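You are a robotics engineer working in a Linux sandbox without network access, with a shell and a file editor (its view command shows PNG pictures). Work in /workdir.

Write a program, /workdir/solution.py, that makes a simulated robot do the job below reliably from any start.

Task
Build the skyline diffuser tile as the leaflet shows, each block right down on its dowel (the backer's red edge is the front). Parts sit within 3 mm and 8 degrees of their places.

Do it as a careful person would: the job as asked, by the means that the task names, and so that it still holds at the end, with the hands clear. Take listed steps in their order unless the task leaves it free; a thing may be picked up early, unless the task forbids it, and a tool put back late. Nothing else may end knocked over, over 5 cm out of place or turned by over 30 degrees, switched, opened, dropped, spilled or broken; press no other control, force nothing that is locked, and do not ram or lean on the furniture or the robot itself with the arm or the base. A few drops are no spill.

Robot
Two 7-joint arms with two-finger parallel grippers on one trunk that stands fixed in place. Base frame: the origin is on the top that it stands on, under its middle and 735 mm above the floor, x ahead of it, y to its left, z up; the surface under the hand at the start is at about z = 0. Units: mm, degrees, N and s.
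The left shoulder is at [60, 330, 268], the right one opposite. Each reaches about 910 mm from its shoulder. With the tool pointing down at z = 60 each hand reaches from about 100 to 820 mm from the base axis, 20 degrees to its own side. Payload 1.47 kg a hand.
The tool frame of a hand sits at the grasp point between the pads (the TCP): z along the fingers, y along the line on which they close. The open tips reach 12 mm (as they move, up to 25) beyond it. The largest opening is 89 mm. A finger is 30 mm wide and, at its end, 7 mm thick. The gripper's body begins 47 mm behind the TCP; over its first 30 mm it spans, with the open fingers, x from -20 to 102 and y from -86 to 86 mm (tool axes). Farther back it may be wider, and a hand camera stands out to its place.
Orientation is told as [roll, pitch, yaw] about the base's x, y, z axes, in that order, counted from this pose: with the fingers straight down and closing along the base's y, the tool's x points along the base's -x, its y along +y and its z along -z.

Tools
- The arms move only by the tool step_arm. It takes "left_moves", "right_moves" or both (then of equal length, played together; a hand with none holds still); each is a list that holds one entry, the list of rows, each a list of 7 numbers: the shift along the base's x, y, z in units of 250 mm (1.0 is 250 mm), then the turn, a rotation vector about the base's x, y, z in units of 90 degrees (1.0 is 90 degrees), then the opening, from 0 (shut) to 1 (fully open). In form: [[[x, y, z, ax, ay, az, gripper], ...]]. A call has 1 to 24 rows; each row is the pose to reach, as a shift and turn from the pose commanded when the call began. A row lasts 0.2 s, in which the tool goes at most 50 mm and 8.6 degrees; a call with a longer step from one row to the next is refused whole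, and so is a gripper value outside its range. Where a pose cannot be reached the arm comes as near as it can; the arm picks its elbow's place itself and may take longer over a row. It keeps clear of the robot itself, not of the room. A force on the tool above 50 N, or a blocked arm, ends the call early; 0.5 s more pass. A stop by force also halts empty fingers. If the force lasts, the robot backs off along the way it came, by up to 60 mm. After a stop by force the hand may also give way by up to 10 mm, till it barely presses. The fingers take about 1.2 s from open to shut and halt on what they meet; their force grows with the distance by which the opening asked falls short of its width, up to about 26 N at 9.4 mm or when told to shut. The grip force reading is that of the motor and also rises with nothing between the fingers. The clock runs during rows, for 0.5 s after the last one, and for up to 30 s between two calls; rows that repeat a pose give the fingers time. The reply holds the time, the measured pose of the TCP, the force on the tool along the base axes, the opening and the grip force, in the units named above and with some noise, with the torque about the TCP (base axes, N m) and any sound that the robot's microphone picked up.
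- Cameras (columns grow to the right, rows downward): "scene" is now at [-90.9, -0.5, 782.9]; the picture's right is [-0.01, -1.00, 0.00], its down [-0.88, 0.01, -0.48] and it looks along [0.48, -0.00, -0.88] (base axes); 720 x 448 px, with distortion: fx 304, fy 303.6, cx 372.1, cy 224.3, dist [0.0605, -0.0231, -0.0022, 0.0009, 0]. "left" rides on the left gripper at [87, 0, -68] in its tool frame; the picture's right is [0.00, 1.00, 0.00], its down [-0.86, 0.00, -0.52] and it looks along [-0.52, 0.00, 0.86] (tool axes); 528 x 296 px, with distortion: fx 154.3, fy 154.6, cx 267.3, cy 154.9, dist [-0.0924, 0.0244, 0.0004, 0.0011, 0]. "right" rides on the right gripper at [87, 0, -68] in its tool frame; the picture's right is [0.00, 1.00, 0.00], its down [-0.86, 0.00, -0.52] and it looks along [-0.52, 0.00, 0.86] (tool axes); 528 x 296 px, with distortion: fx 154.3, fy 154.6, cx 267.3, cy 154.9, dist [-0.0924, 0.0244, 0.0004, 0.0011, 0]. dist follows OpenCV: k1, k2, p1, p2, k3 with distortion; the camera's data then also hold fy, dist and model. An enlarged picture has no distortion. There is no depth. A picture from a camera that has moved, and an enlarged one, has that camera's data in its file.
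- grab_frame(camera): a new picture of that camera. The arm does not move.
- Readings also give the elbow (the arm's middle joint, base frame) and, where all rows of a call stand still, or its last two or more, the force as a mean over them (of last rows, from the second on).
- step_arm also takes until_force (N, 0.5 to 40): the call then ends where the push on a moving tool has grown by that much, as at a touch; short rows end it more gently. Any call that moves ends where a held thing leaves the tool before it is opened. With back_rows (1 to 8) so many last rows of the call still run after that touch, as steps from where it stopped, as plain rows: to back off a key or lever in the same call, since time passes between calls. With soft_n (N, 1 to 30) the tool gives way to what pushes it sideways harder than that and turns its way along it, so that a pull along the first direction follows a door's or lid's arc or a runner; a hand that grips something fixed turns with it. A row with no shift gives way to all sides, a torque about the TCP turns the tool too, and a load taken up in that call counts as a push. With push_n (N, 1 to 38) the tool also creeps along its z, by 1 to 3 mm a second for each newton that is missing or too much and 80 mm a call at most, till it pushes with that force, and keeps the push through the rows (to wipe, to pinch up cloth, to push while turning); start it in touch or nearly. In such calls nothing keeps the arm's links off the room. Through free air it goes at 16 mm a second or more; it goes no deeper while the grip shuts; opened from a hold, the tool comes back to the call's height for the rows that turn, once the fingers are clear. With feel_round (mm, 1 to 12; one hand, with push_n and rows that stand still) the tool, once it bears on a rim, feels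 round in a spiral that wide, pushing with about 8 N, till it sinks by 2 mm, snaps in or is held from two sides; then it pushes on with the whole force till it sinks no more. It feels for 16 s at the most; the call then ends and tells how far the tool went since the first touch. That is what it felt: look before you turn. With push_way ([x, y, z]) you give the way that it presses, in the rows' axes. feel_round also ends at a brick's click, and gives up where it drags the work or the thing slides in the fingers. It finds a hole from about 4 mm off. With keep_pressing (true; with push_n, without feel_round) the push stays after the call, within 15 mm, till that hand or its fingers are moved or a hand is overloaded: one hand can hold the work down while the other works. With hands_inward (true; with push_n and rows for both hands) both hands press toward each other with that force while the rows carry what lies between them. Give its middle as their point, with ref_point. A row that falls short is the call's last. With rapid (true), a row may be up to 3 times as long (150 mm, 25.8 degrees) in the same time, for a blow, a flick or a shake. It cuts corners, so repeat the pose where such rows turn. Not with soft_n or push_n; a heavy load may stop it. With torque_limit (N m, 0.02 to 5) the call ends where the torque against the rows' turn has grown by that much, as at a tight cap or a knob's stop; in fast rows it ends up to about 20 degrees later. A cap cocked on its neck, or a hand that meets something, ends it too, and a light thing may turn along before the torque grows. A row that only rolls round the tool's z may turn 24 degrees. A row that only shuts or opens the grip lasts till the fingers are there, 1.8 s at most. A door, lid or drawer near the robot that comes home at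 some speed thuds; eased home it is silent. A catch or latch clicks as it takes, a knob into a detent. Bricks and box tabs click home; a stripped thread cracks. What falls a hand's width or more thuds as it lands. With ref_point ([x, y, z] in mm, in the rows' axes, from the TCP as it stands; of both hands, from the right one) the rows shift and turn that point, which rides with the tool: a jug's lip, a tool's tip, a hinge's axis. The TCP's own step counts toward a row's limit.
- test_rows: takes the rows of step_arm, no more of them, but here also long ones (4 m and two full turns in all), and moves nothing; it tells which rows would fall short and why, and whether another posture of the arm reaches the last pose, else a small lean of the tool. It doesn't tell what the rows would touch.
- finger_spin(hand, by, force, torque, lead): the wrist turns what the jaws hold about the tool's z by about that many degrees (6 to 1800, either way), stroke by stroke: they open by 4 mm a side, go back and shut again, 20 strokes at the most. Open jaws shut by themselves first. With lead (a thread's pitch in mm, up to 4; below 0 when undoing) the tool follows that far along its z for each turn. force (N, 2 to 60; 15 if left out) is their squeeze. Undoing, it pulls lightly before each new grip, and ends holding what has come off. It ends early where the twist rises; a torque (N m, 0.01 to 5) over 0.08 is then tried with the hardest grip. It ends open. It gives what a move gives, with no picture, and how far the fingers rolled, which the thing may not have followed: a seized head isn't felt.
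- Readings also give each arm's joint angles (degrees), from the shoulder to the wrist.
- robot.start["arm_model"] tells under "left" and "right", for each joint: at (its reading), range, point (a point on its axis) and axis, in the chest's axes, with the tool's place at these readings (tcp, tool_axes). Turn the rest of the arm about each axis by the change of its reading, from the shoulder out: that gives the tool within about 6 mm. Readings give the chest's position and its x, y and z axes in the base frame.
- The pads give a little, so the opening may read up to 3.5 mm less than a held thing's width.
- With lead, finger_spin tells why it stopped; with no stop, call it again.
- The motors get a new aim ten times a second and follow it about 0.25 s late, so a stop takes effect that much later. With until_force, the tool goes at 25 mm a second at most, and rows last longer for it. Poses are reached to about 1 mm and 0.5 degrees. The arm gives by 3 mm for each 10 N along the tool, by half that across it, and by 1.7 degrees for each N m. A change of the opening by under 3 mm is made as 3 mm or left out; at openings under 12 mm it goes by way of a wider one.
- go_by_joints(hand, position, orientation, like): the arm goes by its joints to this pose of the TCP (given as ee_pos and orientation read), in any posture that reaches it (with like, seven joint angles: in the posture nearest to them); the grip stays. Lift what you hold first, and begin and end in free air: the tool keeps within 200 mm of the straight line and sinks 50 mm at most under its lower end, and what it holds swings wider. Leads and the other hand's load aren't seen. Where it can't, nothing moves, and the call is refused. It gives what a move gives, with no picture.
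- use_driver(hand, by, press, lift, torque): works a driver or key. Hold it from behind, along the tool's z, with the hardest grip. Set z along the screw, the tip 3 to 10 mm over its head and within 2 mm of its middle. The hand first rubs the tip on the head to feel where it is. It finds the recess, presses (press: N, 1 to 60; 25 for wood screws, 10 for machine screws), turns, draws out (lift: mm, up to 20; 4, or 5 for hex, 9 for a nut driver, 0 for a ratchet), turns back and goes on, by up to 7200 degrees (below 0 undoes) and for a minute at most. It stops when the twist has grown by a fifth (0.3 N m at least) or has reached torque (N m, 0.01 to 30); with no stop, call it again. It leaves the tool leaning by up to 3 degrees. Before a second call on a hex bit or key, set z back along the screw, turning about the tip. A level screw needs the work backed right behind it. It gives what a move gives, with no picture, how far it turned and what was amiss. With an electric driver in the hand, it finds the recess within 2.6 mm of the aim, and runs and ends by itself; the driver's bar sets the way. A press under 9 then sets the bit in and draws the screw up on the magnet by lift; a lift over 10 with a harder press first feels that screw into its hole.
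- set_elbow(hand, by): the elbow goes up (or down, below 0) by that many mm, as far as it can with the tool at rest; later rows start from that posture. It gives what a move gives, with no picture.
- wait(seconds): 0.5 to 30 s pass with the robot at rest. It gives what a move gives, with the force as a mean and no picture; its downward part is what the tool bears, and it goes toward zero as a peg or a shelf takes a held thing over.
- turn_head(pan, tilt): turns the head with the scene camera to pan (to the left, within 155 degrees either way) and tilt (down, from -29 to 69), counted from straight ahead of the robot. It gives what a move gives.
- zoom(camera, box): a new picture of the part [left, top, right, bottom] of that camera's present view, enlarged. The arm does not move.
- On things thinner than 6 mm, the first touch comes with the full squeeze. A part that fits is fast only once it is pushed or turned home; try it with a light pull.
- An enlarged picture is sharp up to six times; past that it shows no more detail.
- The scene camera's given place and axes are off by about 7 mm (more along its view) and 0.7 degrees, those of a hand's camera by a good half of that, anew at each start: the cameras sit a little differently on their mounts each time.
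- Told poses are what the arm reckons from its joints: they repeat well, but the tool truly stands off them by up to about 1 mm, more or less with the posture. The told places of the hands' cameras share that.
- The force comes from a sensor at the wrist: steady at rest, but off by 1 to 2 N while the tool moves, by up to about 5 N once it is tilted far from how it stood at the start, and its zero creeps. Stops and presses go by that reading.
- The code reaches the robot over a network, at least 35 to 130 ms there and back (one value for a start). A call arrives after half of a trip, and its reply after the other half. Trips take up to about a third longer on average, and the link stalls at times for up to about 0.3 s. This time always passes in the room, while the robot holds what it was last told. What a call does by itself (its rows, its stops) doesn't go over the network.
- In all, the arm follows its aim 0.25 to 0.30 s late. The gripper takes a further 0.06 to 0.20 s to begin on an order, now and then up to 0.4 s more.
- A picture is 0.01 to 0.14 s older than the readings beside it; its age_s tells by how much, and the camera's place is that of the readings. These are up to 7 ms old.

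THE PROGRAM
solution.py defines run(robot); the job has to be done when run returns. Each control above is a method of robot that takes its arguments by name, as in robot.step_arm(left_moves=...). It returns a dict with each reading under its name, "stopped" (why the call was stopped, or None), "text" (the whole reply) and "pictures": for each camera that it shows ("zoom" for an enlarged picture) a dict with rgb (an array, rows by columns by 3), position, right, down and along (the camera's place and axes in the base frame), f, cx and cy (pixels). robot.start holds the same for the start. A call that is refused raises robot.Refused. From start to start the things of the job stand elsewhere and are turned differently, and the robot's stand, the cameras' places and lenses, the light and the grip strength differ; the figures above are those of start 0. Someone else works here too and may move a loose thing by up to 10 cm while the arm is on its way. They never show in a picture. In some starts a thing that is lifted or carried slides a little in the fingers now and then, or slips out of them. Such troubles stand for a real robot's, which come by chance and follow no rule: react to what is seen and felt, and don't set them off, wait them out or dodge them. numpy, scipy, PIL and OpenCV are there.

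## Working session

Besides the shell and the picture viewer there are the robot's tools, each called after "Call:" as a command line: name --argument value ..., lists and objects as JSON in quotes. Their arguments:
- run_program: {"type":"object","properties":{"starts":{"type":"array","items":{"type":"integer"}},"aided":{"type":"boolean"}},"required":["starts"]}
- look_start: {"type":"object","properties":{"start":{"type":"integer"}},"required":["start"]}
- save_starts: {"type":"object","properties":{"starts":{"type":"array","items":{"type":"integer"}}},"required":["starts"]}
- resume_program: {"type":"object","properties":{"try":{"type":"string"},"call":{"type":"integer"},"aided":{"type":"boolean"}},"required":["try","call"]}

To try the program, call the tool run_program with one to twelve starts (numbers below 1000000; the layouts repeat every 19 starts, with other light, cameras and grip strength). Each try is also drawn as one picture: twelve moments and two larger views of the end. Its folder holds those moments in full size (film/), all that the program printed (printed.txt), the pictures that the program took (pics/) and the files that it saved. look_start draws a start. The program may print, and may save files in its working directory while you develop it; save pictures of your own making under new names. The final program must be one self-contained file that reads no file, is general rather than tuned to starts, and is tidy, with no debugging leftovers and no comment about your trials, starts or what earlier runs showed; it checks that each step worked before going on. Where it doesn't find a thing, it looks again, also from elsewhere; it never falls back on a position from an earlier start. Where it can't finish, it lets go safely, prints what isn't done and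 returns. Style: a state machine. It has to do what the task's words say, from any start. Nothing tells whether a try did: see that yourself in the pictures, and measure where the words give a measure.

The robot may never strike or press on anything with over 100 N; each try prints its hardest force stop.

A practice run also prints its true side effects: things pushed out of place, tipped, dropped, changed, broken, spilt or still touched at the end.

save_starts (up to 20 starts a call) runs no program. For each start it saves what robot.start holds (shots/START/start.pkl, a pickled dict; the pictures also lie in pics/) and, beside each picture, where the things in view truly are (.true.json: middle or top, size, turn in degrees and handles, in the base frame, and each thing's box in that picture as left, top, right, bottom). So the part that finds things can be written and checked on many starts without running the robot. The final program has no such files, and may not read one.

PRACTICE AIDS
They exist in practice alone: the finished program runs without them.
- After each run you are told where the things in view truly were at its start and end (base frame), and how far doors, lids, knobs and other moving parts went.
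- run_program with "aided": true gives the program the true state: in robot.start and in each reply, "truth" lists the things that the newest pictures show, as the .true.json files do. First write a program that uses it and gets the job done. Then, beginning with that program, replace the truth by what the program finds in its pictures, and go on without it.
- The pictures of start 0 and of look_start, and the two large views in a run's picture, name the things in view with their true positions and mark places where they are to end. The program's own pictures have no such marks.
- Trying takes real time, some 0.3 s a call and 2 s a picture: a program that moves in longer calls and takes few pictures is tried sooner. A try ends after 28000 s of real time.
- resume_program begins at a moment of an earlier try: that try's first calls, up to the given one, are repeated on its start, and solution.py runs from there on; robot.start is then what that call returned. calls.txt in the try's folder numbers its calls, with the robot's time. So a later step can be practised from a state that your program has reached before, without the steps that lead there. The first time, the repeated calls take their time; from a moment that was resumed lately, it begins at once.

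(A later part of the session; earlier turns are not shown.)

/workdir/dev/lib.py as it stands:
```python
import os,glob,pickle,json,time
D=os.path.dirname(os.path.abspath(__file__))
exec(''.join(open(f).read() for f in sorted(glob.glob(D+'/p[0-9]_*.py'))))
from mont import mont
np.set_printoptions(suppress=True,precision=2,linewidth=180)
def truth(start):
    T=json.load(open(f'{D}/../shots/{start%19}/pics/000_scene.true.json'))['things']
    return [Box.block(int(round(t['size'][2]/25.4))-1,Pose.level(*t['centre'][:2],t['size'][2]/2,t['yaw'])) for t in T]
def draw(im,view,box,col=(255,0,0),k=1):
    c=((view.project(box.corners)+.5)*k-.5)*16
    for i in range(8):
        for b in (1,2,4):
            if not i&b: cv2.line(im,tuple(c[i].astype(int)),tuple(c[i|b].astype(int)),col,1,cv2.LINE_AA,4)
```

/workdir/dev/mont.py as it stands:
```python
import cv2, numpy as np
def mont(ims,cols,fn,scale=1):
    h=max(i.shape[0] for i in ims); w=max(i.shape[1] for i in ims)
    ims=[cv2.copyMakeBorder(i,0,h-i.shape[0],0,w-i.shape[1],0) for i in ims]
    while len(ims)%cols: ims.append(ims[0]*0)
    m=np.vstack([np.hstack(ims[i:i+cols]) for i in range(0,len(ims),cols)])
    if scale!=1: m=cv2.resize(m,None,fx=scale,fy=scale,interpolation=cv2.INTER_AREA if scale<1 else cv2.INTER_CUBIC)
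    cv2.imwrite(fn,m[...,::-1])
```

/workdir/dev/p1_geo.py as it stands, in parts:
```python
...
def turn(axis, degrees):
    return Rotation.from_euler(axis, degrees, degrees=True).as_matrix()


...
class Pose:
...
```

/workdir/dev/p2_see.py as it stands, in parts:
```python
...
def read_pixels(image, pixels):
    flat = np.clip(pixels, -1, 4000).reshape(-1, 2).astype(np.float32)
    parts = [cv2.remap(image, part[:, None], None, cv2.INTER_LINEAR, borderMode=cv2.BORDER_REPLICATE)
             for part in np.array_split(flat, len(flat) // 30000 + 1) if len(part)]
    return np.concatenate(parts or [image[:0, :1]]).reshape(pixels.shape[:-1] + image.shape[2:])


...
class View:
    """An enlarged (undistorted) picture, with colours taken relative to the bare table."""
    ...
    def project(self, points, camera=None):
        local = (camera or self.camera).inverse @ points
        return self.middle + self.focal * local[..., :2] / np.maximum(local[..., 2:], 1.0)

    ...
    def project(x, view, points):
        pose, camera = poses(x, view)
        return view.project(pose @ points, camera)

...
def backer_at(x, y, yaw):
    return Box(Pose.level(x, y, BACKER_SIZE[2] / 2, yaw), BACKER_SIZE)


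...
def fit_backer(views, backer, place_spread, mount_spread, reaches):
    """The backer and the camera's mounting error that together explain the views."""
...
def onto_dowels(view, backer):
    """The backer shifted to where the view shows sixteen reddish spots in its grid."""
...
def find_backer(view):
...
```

View /tmp/a.png

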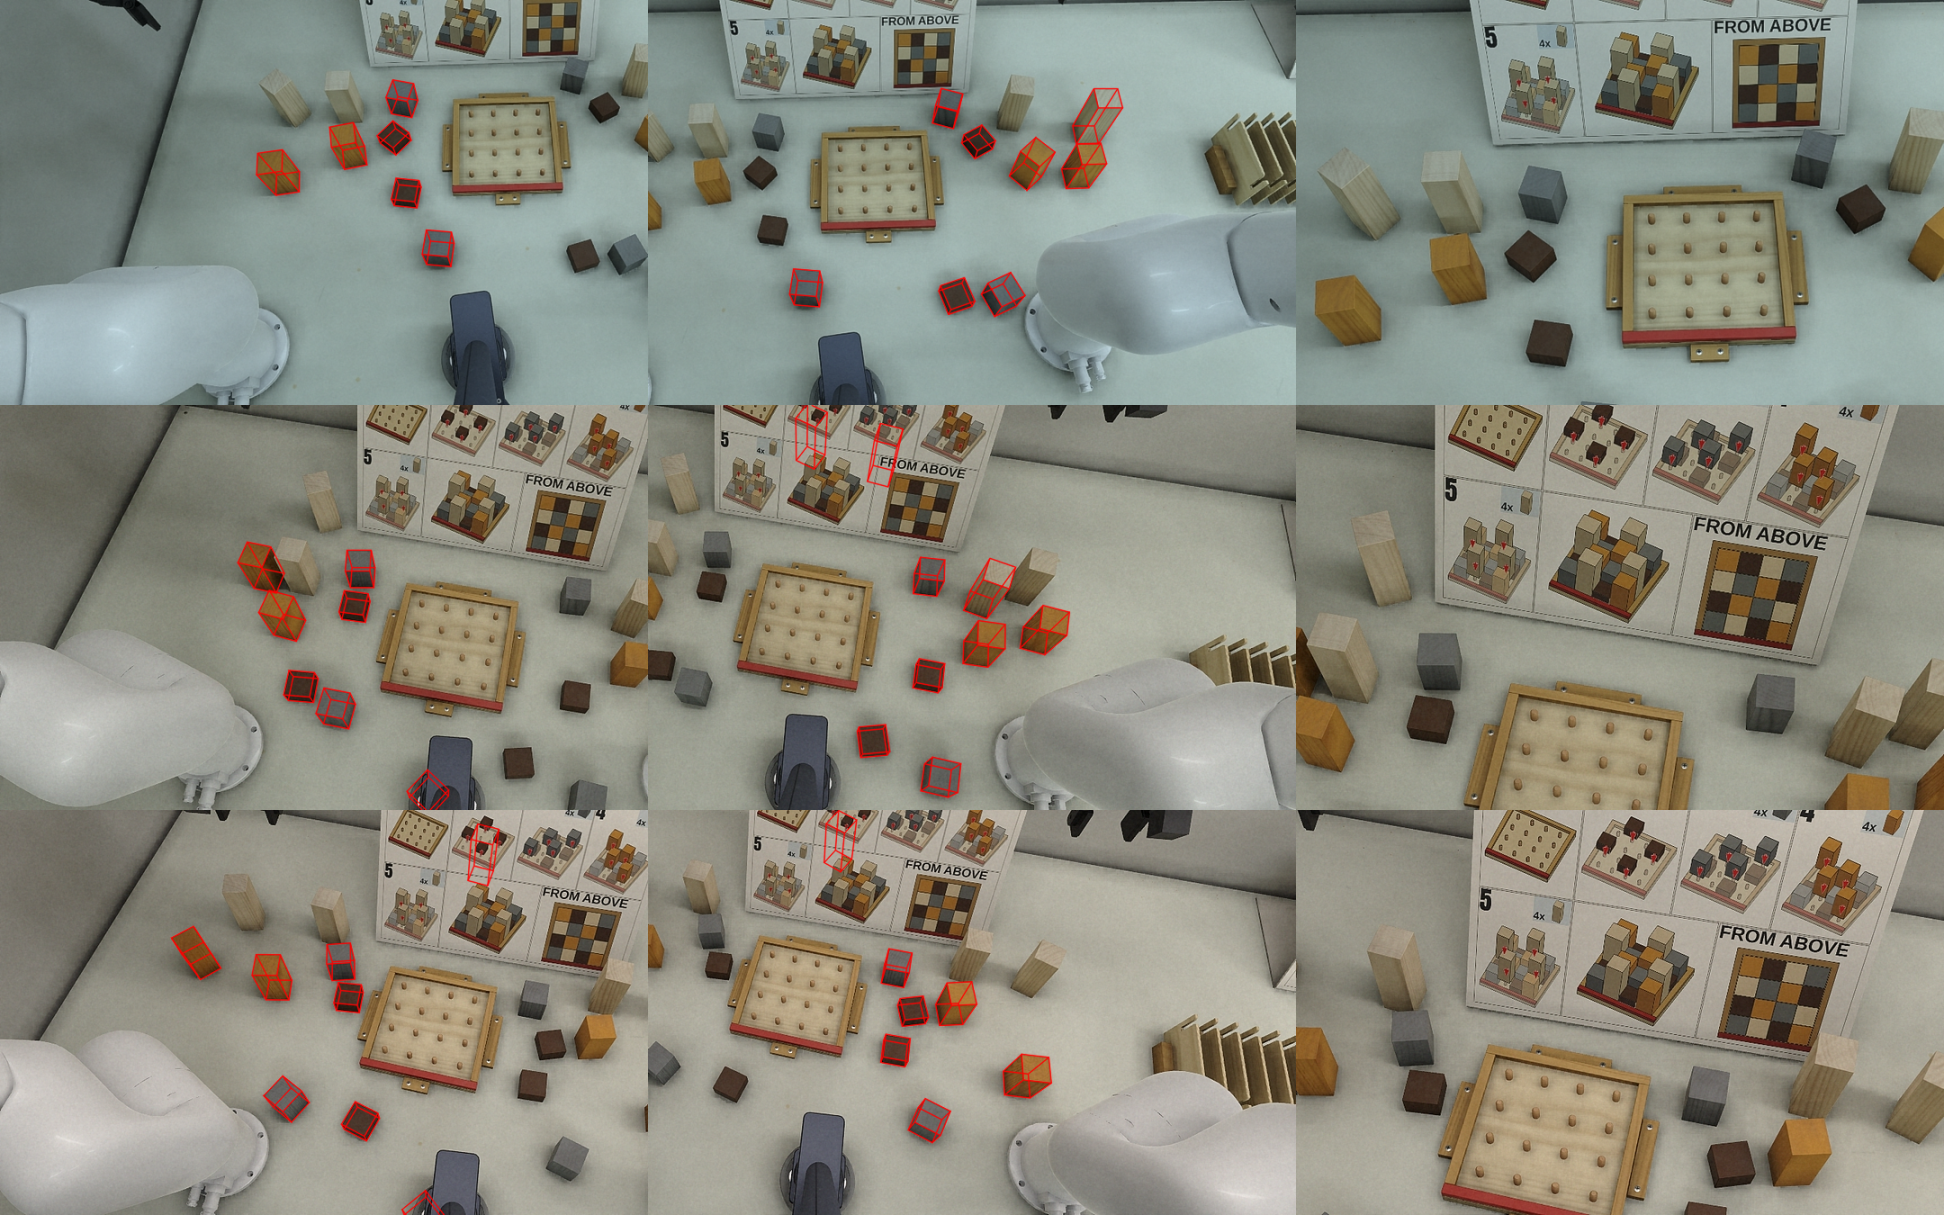

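```bash
cd /workdir/dev; cat > t4.py <<'EOF'
from lib import *
from scipy.optimize import least_squares
def load(f):
    d=json.load(open(f+'.json')); d['rgb']=cv2.imread(f+'.png')[...,::-1]; return d
ims=[]
for st,corn in [(0,[(170,371),(607,359),(136,23),(656,13)]),(4,[(57,351),(492,346),(9,12),(515,8)])]:
    pb=load(f'../runs/002_start{st}/pics/003_zoom'); pl=load(f'../runs/002_start{st}/pics/002_zoom')
    v=View(pb); b0=find_backer(v)
    if st==0: b=backer_at(338.9,9.75,-6.55)
    else:
        vh=View(load(f'../runs/002_start{st}/pics/007_zoom')); b=onto_dowels(vh,b0)
    e=np.r_[v.camera.R.T@(b.pose.p-b0.pose.p),0,0,0]
    _,e,s=fit_backer([View(pb,e)],b,(.01,.01,.01),(7,.7),(3,3,2)); v=View(pl,e)
    def pose(x): return Pose(np.array([x[0],x[1],1.]),turn('z',x[2])@turn('y',x[3]))
    r=least_squares(lambda x:(v.project(pose(x)@np.array([[0,x[4]/2,0],[0,-x[4]/2,0],[0,x[4]/2,x[5]],[0,-x[4]/2,x[5]]]))-corn).ravel(),[500,0,0,30,360,280])
    print(r.x,np.abs(r.fun).max())
    Z,Y=np.meshgrid(np.arange(140,-10,-.25),np.arange(-40,-200,-.25),indexing='ij')
    im=read_pixels(pl['rgb'].copy(),v.project(pose(r.x)@np.stack([Z*0,Y,Z],-1)))
    im[::40,::3]=(0,0,255); im[::3,::40]=(0,0,255); ims.append(im)
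mont(ims,2,'/tmp/a.png')
EOF
python3 t4.py
```

```text
[484.22 -68.9    0.74  30.4  423.04 304.33] 1.5161365541267742
[500.66  62.81  -1.51  36.4  425.03 294.33] 1.687921836110604
```

View /tmp/a.png

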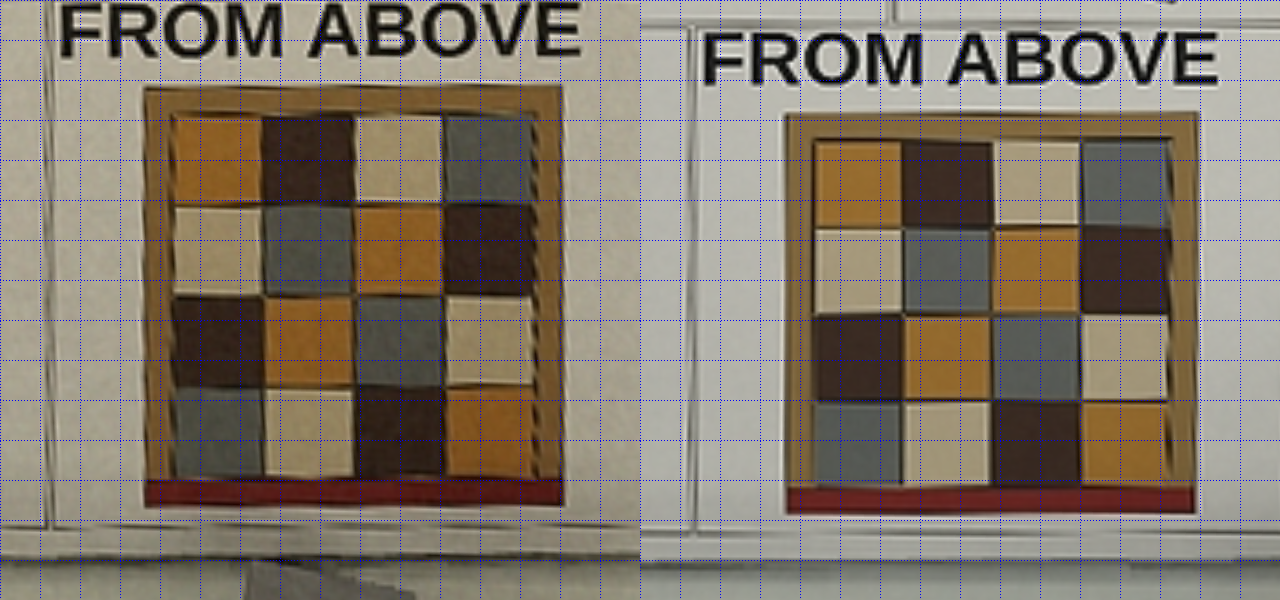

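```bash
cd /workdir; ls; ls dev; cat dev/p1_geo.py
```

```text
dev
pics
runs
shots
solution.py
start0
base.py
base2.py
kin.py
lib.py
m1.py
m2.py
m3.py
m4.py
m5.py
m6.py
m7.py
mont.py
p0.npy
p1_geo.py
p2_see.py
so.py
t1.py
t2.py
t3.py
t4.py
"""Build the skyline diffuser tile: set sixteen blocks on the backer's dowels as the leaflet shows.

Units are mm, degrees and N. Places are in the robot's base frame unless a name says otherwise.
"""
import itertools
from dataclasses import dataclass, replace

import cv2
import numpy as np
from scipy.ndimage import gaussian_filter1d
from scipy.spatial.transform import Rotation

# The kit. A block's kind is its index here, which is also the order of the leaflet's steps.
KINDS = ("brown one-inch", "grey two-inch", "orange three-inch", "pale four-inch")
LENGTHS = (25.4, 50.8, 76.2, 101.6)
SIDE = 38.1
PITCH = 39.3
BACKER_SIZE = (180.0, 180.0, 20.0)
PLATE_Z, DOWEL_TOP_Z, DOWEL_RADIUS = 12.0, 26.0, 4.0
CELLS = list(itertools.product(range(4), range(4)))  # (row from the back, column from the left)

UP = np.array([0.0, 0.0, 1.0])


# ---------------------------------------------------------------- geometry

def turn(axis, degrees):
    return Rotation.from_euler(axis, degrees, degrees=True).as_matrix()


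def turn_by(rotation_vector):
    return cv2.Rodrigues(np.radians(np.asarray(rotation_vector, float)))[0]


def turn_between(start, end):
    """The rotation vector, in the base frame, that takes the axes `start` to `end`."""
    return Rotation.from_matrix(end @ start.T).as_rotvec(degrees=True)


def wrap(angle, period=360.0):
    return (angle + period / 2) % period - period / 2


def unit(vectors):
    return vectors / np.maximum(np.linalg.norm(vectors, axis=-1, keepdims=True), 1e-9)


def lattice(*axes):
    return np.stack(np.meshgrid(*axes, indexing="ij"), -1).reshape(-1, len(axes)).astype(float)


@dataclass(frozen=True, eq=False)
class Pose:
    p: np.ndarray
    R: np.ndarray

    @staticmethod
    def level(x, y, z, yaw=0.0):
        return Pose(np.array([x, y, z], float), turn("z", yaw))

    def __matmul__(self, other):
        if isinstance(other, Pose):
            return Pose(self.p + self.R @ other.p, self.R @ other.R)
        return np.asarray(other, float) @ self.R.T + self.p

    @property
    def inverse(self):
        return Pose(-self.R.T @ self.p, self.R.T)

    @property
    def yaw(self):
        return np.degrees(np.arctan2(self.R[1, 0], self.R[0, 0]))

    def shifted(self, by):
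        return Pose(self.p + by, self.R)

    def at_height(self, z):
        return self.shifted(UP * (z - self.p[2]))

    def nudged(self, change):
        """This pose after a shift and a rotation vector, both in its own axes."""
        return self @ Pose(np.asarray(change[:3], float), turn_by(change[3:]))

    def toward(self, other, part):
        return Pose(self.p + part * (other.p - self.p), turn_by(part * turn_between(self.R, other.R)) @ self.R)


@dataclass(frozen=True, eq=False)
class Box:
    """A cuboid about its middle. A block's own z runs along its length, away from the hole."""
    pose: Pose
    size: tuple
    kind: int = -1

    @staticmethod
    def block(kind, pose):
        return Box(pose, (SIDE, SIDE, LENGTHS[kind]), kind)

    @property
    def half(self):
        return np.array(self.size) / 2

    @property
    def corners(self):
        return self.pose @ (lattice((-1, 1), (-1, 1), (-1, 1)) * self.half)

    @property
    def top(self):
        return self.corners[:, 2].max()

    @property
    def bottom(self):
        return self.corners[:, 2].min()

    @property
    def upright(self):
        return self.pose.R[2, 2] > 0.98

    def grown(self, by):
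        return replace(self, size=tuple(np.array(self.size) + 2 * np.asarray(by)))

    def distance(self, points):
        """Of each point from the surface; below zero inside."""
        out = np.abs(self.pose.inverse @ points) - self.half
        return np.linalg.norm(np.maximum(out, 0), axis=-1) + np.minimum(out.max(-1), 0)

    def skin(self, spacing):
        """Points all over the surface."""
        points = lattice(*[np.linspace(-h, h, int(np.ceil(2 * h / spacing)) + 1) for h in self.half])
        return self.pose @ points[(np.abs(points) > self.half - 1e-6).any(1)]

    def hides(self, eye, points):
        """For each point, whether the box stands between it and the eye."""
        start = self.pose.inverse @ eye
        way = self.pose.inverse @ points - start + 1e-9
        a, b = (-self.half - start) / way, (self.half - start) / way
        enters, leaves = np.minimum(a, b).max(-1), np.maximum(a, b).min(-1)
        return (enters < leaves) & (enters < 1) & (leaves > 0)

    def outline(self, eye, creases=True, count=7):
        """Points on the edges that the eye sees, and the edges' directions, in the box's own axes."""
        eye = self.pose.inverse @ eye
        points, ways = [], []
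        for axis, i, j in ((0, 1, 2), (1, 0, 2), (2, 0, 1)):
            for a, b in itertools.product((-1, 1), (-1, 1)):
                faces = int(a * eye[i] > self.half[i]) + int(b * eye[j] > self.half[j])
                if faces == 1 or (faces == 2 and creases):
                    edge = np.zeros((count, 3))
                    edge[:, axis], edge[:, i], edge[:, j] = np.linspace(-0.8, 0.8, count), a, b
                    points.append(edge * self.half)
                    ways.append(np.tile(np.eye(3)[axis], (count, 1)))
        return np.vstack(points), np.vstack(ways)

    def faces(self, eye):
        """Points on the faces that are turned to the eye, in the base frame."""
        eye = self.pose.inverse @ eye
        spots = lattice((-0.6, 0, 0.6), (-0.6, 0, 0.6))
        seen = [np.insert(spots, axis, np.sign(eye[axis]), axis=1) for axis in range(3)
                if abs(eye[axis]) - self.half[axis] > 0.15 * np.linalg.norm(eye)]
        return self.pose @ (np.vstack(seen) * self.half)


def cell_offset(cell):
    """A dowel's place in the backer's axes, whose x points away from the red edge."""
    return np.array([1.5 - cell[0], 1.5 - cell[1], 0.0]) * PITCH


def seated(backer, cell, kind):
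    """A block as it sits right down on the dowel of this cell."""
    pose = backer.pose @ Pose(cell_offset(cell), np.eye(3))
    return Box.block(kind, pose.at_height(PLATE_Z + LENGTHS[kind] / 2))
```

```bash
cd /workdir; cat dev/p2_see.py
```

```text
# ---------------------------------------------------------------- pictures

def camera_pose(picture):
    return Pose(np.array(picture["position"], float),
                np.column_stack([picture["right"], picture["down"], picture["along"]]))


def read_pixels(image, pixels):
    flat = np.clip(pixels, -1, 4000).reshape(-1, 2).astype(np.float32)
    parts = [cv2.remap(image, part[:, None], None, cv2.INTER_LINEAR, borderMode=cv2.BORDER_REPLICATE)
             for part in np.array_split(flat, len(flat) // 30000 + 1) if len(part)]
    return np.concatenate(parts or [image[:0, :1]]).reshape(pixels.shape[:-1] + image.shape[2:])


def opponent(rgb):
    """Brightness, red against green, green against blue."""
    red, green, blue = np.moveaxis(rgb, -1, 0)
    return np.stack([(red + green + blue) / 3, red - green, green - blue], -1)


class View:
    """An enlarged (undistorted) picture, with colours taken relative to the bare table."""

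    def __init__(self, picture, mount_error=np.zeros(6), covers=()):
        self.told = camera_pose(picture)
        self.camera = self.told.nudged(mount_error)
        self.focal = picture["f"]
        self.middle = np.array([picture["cx"], picture["cy"]])
        self.covers = list(covers)
        rgb = picture["rgb"].astype(np.float32)
        self.size = np.array(rgb.shape[1::-1])
        rgb = (rgb + 2) / (self.table_colour(rgb) + 2)
        self.tone = opponent(rgb) * np.float32([1.0, 1.8, 1.3])
        self.hue = opponent(np.log(cv2.GaussianBlur(rgb, (0, 0), 1.5)))

    def table_colour(self, rgb):
        pixels = self.project(lattice(np.arange(60, 470, 6), np.arange(-460, 460, 6), [0]))
        colours = read_pixels(cv2.blur(rgb, (3, 3)), pixels[self.contains(pixels)])
        colours = colours if len(colours) > 100 else rgb[::4, ::4].reshape(-1, 3)
        for channel, keep in ((colours[:, 1], 65), (colours[:, 1] / (colours[:, 0] + 1), 60)):
            colours = np.where((channel >= np.nanpercentile(channel, 100 - keep))[:, None], colours, np.nan)
        return np.nan_to_num(np.nanmedian(colours, 0), nan=128).astype(np.float32)

    @property
    def eye(self):
        return self.camera.p

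    def project(self, points, camera=None):
        local = (camera or self.camera).inverse @ points
        return self.middle + self.focal * local[..., :2] / np.maximum(local[..., 2:], 1.0)

    def onto_level(self, pixels, z):
        rays = np.insert((pixels - self.middle) / self.focal, 2, 1.0, axis=-1) @ self.camera.R.T
        return self.eye + rays * (z - self.eye[2]) / rays[..., 2:]

    def contains(self, pixels, margin=3):
        return ((pixels >= margin) & (pixels < self.size - margin)).all(-1)

    def sees(self, points, behind=()):
        seen = self.contains(self.project(points))
        for box in [*self.covers, *behind]:
            seen &= ~box.hides(self.eye, points)
        return seen

    def pixels_per_mm(self, point):
        return self.focal / np.linalg.norm(point - self.eye)

    def nearest_edges(self, pixels, normals, reach):
        """How far along its normal the clearest edge lies from each pixel, and its contrast."""
        steps = np.arange(-np.ceil(reach) - 4, np.ceil(reach) + 4.1, 0.5)
        line = pixels[:, None] + normals[:, None] * steps[:, None]
        along = normals[:, None, ::-1] * [1, -1]
        profile = read_pixels(self.tone, np.stack([line + k * along for k in range(-3, 4)])).mean(0)
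        contrast = 7 * np.linalg.norm(gaussian_filter1d(profile, 2.2, axis=1, order=1), axis=2)
        left, here, right = contrast[:, :-2], contrast[:, 1:-1], contrast[:, 2:]
        steps = steps[1:-1]
        peaks = (here >= left) & (here >= right) & (np.abs(steps) <= reach + 0.5)
        merit = peaks * np.sqrt(here) * np.exp(-0.7 * (steps / reach) ** 2)
        best = np.arange(len(pixels)), merit.argmax(1)
        fine = 0.25 * (right - left)[best] / np.maximum((2 * here - left - right)[best], 1e-6)
        return steps[best[1]] + np.clip(fine, -0.25, 0.25), (here * peaks)[best]

    def looks_like(self, kind, points):
        light, red, yellow = np.moveaxis(read_pixels(self.hue, self.project(points)), -1, 0)
        return [(red > 0.14) & (yellow < 0.42) & (light < -0.55) & (red < 0.65),
                (np.abs(red) < 0.075) & (yellow < 0.06) & (light < -0.24) & (light > -1.6),
                (red > 0.18) & (yellow > 0.42),
                (red > 0.015) & (red < 0.2) & (yellow > -0.01) & (yellow < 0.45) & (light > -1.0)][kind]

    def red_bars(self):
        """The pixels of each patch of the backer's red, the largest first."""
        red = (self.hue[..., 1] > 0.55) & (self.hue[..., 2] < 0.35)
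        _, labels, stats, _ = cv2.connectedComponentsWithStats(red.astype(np.uint8))
        order = [n for n in np.argsort(-stats[:, 4]) if n > 0 and stats[n, 4] > 40]
        return [np.argwhere(labels == n)[:, ::-1].astype(float) for n in order[:12]]


CLEAR_EDGE = 0.03


def fit_edges(views, x, spread, reaches, poses, features):
    """Adjust the unknowns x till a model's edges lie on the edges in the views.

    poses(x, view) gives the model's and the camera's pose; features(pose, view) gives points on the
    visible edges and their directions. spread is how far x may be off; reaches are in mm.
    Returns x and the share of the edges that the pictures bear out.
    """
    first, x, spread = np.array(x, float), np.array(x, float), np.array(spread, float)
    support = 0.0

    def project(x, view, points):
        pose, camera = poses(x, view)
        return view.project(pose @ points, camera)

    def misses(x):
        return np.concatenate([((project(x, view, points) - edge) * normals).sum(1) / scale
                               for view, points, edge, normals, scale in found])

    for reach in reaches:
        found, contrasts, blur = [], [], []
        for view in views:
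            pose = poses(x, view)[0]
            points, ways = features(pose, view)
            if not len(points):
                continue
            pixels, scale = project(x, view, points), view.pixels_per_mm(pose.p)
            normals = unit(project(x, view, points + ways) - pixels)[:, ::-1] * [1, -1]
            offsets, contrast = view.nearest_edges(pixels, normals, max(reach * scale, 1.5))
            found.append((view, points, pixels + normals * offsets[:, None], normals, scale))
            contrasts.append(contrast)
            blur.append(np.full(len(points), max(0.3, 0.5 / scale)))
        if not found:
            return x, 0.0
        contrast, blur = np.concatenate(contrasts), np.concatenate(blur)
        slopes = np.column_stack([(misses(x + step) - misses(x)) / 0.01 for step in 0.01 * np.eye(len(x))])
        for _ in range(4):
            miss = misses(x)
            weights = np.minimum(contrast / (2 * CLEAR_EDGE), 1) ** 2 / (blur ** 2 + (reach / 5) ** 2 + miss ** 2)
            x = x - np.linalg.solve(slopes.T @ (weights[:, None] * slopes) + np.diag(spread ** -2),
                                    slopes.T @ (weights * miss) + (x - first) / spread ** 2)
        support = np.mean((np.abs(misses(x)) < 2.2 * blur) & (contrast > CLEAR_EDGE))
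    return x, support


def fit_box(view, box, reaches, spread, behind=(), in_base_axes=True):
    """The box moved onto its edges in the view, and the share of them that was found."""
    free = np.flatnonzero(spread)

    def moved(x, view):
        change = np.zeros(6)
        change[free] = x
        if in_base_axes:
            return Pose(box.pose.p + change[:3], turn_by(change[3:]) @ box.pose.R), view.camera
        return box.pose.nudged(change), view.camera

    def edges(pose, view):
        points, ways = replace(box, pose=pose).outline(view.eye)
        seen = view.sees(pose @ points, behind)
        keep = seen if seen.sum() >= 14 else np.zeros_like(seen)
        return points[keep], ways[keep]

    x, support = fit_edges([view], np.zeros(len(free)), np.array(spread)[free], reaches, moved, edges)
    return replace(box, pose=moved(x, view)[0]), support


def colour_share(view, block, behind=()):
    points = block.faces(view.eye)
    points = points[view.sees(points, behind)]
    return view.looks_like(block.kind, points).mean() if len(points) >= 5 else 0.0


# ---------------------------------------------------------------- finding the blocks

ON_TABLE = (10, 10, 0, 0, 0, 15)


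def block_guesses(view, kind, lying, spots, count):
    """Blocks at the spots where a patch of this kind's colour has the edges of its upper face."""
    length, height = (LENGTHS[kind], SIDE) if lying else (SIDE, LENGTHS[kind])
    spots = spots + UP * height
    spots = spots[view.sees(spots)]
    spots = spots[view.looks_like(kind, spots)]
    ring = 9 * lattice((-1, 0, 1), (-1, 0, 1), [0])
    spots = spots[view.looks_like(kind, spots[:, None] + ring).mean(1) > 0.6]
    if not len(spots):
        return []
    half, along = np.array([length, SIDE, 0]) / 2, np.linspace(-0.7, 0.7, 5)
    outward = np.array([(1, 0, 0), (-1, 0, 0), (0, 1, 0), (0, -1, 0)])[:, None]
    rim = (outward + outward[..., [1, 0, 2]] * along[:, None]) * half
    tone = cv2.GaussianBlur(view.tone, (0, 0), max(1.0, view.pixels_per_mm(spots.mean(0))))
    yaws = np.arange(0, 180 if lying else 90, 7.5)
    scores = []
    for yaw in yaws:
        inner, outer = [read_pixels(tone, view.project(spots[:, None, None] + (rim + step * outward) @ turn("z", yaw).T))
                        for step in (-2.5, 2.5)]
        contrast = np.linalg.norm(inner - outer, axis=-1)
        scores.append(np.log(np.minimum(contrast, 0.3) + 0.02).mean((1, 2)))
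    best, scores = np.argmax(scores, 0), np.max(scores, 0)
    guesses = []
    while len(guesses) < count and scores.max() > np.log(0.05):
        n = scores.argmax()
        pose = Pose(spots[n] - UP * height / 2, turn("z", yaws[best[n]]) @ turn("y", 90 * lying))
        guesses.append(Box.block(kind, pose))
        scores[np.linalg.norm(spots - spots[n], axis=1) < 11] = -np.inf
    return guesses


def overlap(a, b):
    return a.distance(b.grown(-4).skin(15)).min() < 0


def find_blocks(view, area, fixed, lying_kinds=(), count=10):
    """The blocks on the table within area (x0, x1, y0, y1), each with how well the view bears it out."""
    spots = lattice(np.arange(area[0], area[1], 3), np.arange(area[2], area[3], 3), [0])
    for box in fixed:
        spots = spots[box.distance(spots + UP * 5) > 12]
    shapes = [(kind, False) for kind in range(4)] + [(kind, True) for kind in lying_kinds]
    guesses = [guess for kind, lying in shapes for guess in block_guesses(view, kind, lying, spots, count)]

    def rated(block, reaches, others):
        behind = [*fixed, *[other.grown(1.0) for other in others]]
        block, support = fit_box(view, block, reaches, ON_TABLE, behind)
        shown = view.sees(block.faces(view.eye), behind).mean()
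        return block, support * min(1.0, colour_share(view, block, behind) + 0.2) * min(1.0, shown + 0.55)

    left = [rated(guess, (4, 2, 1), []) for guess in guesses]
    found = []
    while left:
        block, score = left.pop(int(np.argmax([score for _, score in left])))
        if score < 0.55:
            break
        found.append((block, score))
        others = [other for other, _ in found]
        left = [rated(guess, (3, 1.5, 1), others) if block.hides(view.eye, guess.skin(20)).any() else (guess, score)
                for guess, score in left if score > 0.15 and not overlap(block, guess)]
    return found


# ---------------------------------------------------------------- finding the backer

def bar_on_level(view, pixels, z):
    """Middle, length and facing of a red bar at this height; the facing points away from the robot."""
    points = view.onto_level(pixels, z)[:, :2]
    way = np.linalg.eigh(np.cov(points.T))[1][:, 1]
    low, high = np.percentile((points - points.mean(0)) @ way, [0.5, 99.5])
    return points.mean(0) + way * (low + high) / 2, high - low, wrap(np.degrees(np.arctan2(way[1], way[0])) - 90, 180)


def backer_edges(pose, view):
    """The backer's outline and the flanks of its dowels."""
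    points, ways = Box(pose, BACKER_SIZE).outline(view.eye, creases=False, count=16)
    points, ways = [points], [ways]
    for cell in CELLS:
        sight = (pose.inverse @ view.eye - cell_offset(cell))
        heading = np.arctan2(sight[1], sight[0])
        angles = heading + np.radians([-120, -90, -60, -20, 20, 60, 90, 120])
        heights = np.array([23.5, 18, 12, 12, 12, 12, 18, 23.5]) - BACKER_SIZE[2] / 2
        cos, sin = np.cos(angles), np.sin(angles)
        points.append(cell_offset(cell) + np.column_stack([DOWEL_RADIUS * cos, DOWEL_RADIUS * sin, heights]))
        ways.append(0.1 * np.column_stack([-sin, cos, 0 * cos]))
    points, ways = np.vstack(points), np.vstack(ways)
    seen = view.sees(pose @ points)
    return points[seen], ways[seen]


def backer_at(x, y, yaw):
    return Box(Pose.level(x, y, BACKER_SIZE[2] / 2, yaw), BACKER_SIZE)


def backer_behind_bar(view, pixels, facing):
    """The backer whose red edge this bar would be, if its length fits."""
    middle, length, yaw = bar_on_level(view, pixels, BACKER_SIZE[2] - 1)
    if abs(length - BACKER_SIZE[1]) < 15:
        return backer_at(*(middle + 85 * turn("z", yaw + facing)[:2, 0]), yaw + facing)


def fit_backer(views, backer, place_spread, mount_spread, reaches):
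    """The backer and the camera's mounting error that together explain the views."""
    def poses(x, view):
        return backer_at(*x[:3]).pose, view.told.nudged(x[3:])

    mount = views[0].told.inverse @ views[0].camera
    first = [*backer.pose.p[:2], backer.pose.yaw, *mount.p, *turn_between(np.eye(3), mount.R)]
    spread = [*place_spread, *[mount_spread[0]] * 3, *[mount_spread[1]] * 3]
    x, support = fit_edges(views, first, spread, reaches, poses, backer_edges)
    return backer_at(*x[:3]), x[3:], support


def onto_dowels(view, backer):
    """The backer shifted to where the view shows sixteen reddish spots in its grid."""
    dowels = np.array([(backer.pose @ cell_offset(cell)) * [1, 1, 0] for cell in CELLS]) + UP * (PLATE_Z + 7)
    shifts = lattice(np.arange(-27, 28, 1.5), np.arange(-27, 28, 1.5), [0])
    scale = view.pixels_per_mm(backer.pose.p)
    red = np.clip(view.hue[..., 1], 0, 0.35)
    spot = cv2.GaussianBlur(red, (0, 0), 2 * scale) - cv2.GaussianBlur(red, (0, 0), 6 * scale)
    pixels = view.project(dowels + shifts[:, None])
    scores = (np.sqrt(np.clip(read_pixels(spot, pixels), 0, 0.06)) * view.contains(pixels)).sum(1)
    return replace(backer, pose=backer.pose.shifted(shifts[scores.argmax()]))


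def find_backer(view):
    for pixels, facing in itertools.product(view.red_bars(), (0, 180)):
        guess = backer_behind_bar(view, pixels, facing)
        if guess:
            backer, _, support = fit_backer([view], onto_dowels(view, guess), (10, 10, 5), (5, 0.3), (3, 3, 2))
            if support > 0.6:
                return backer


def calibrate(pictures, backer):
    """From a hand's pictures at several turns: the backer, the camera's mounting error and the support."""
    views = [View(picture) for picture in pictures]
    apparent = np.concatenate([onto_dowels(view, backer).pose.p[:2] for view in views])
    terms = np.vstack([np.hstack([np.eye(2), -view.camera.R[:2]]) for view in views])
    x = np.linalg.solve(terms.T @ terms + np.diag([0, 0, 0.02, 0.02, 0.02]), terms.T @ apparent)
    views = [View(picture, np.r_[x[2:], 0, 0, 0]) for picture in pictures]
    return fit_backer(views, backer_at(*x[:2], backer.pose.yaw), (10, 10, 2), (4, 0.6), (3, 3, 2, 1.5, 1, 0.7))
```

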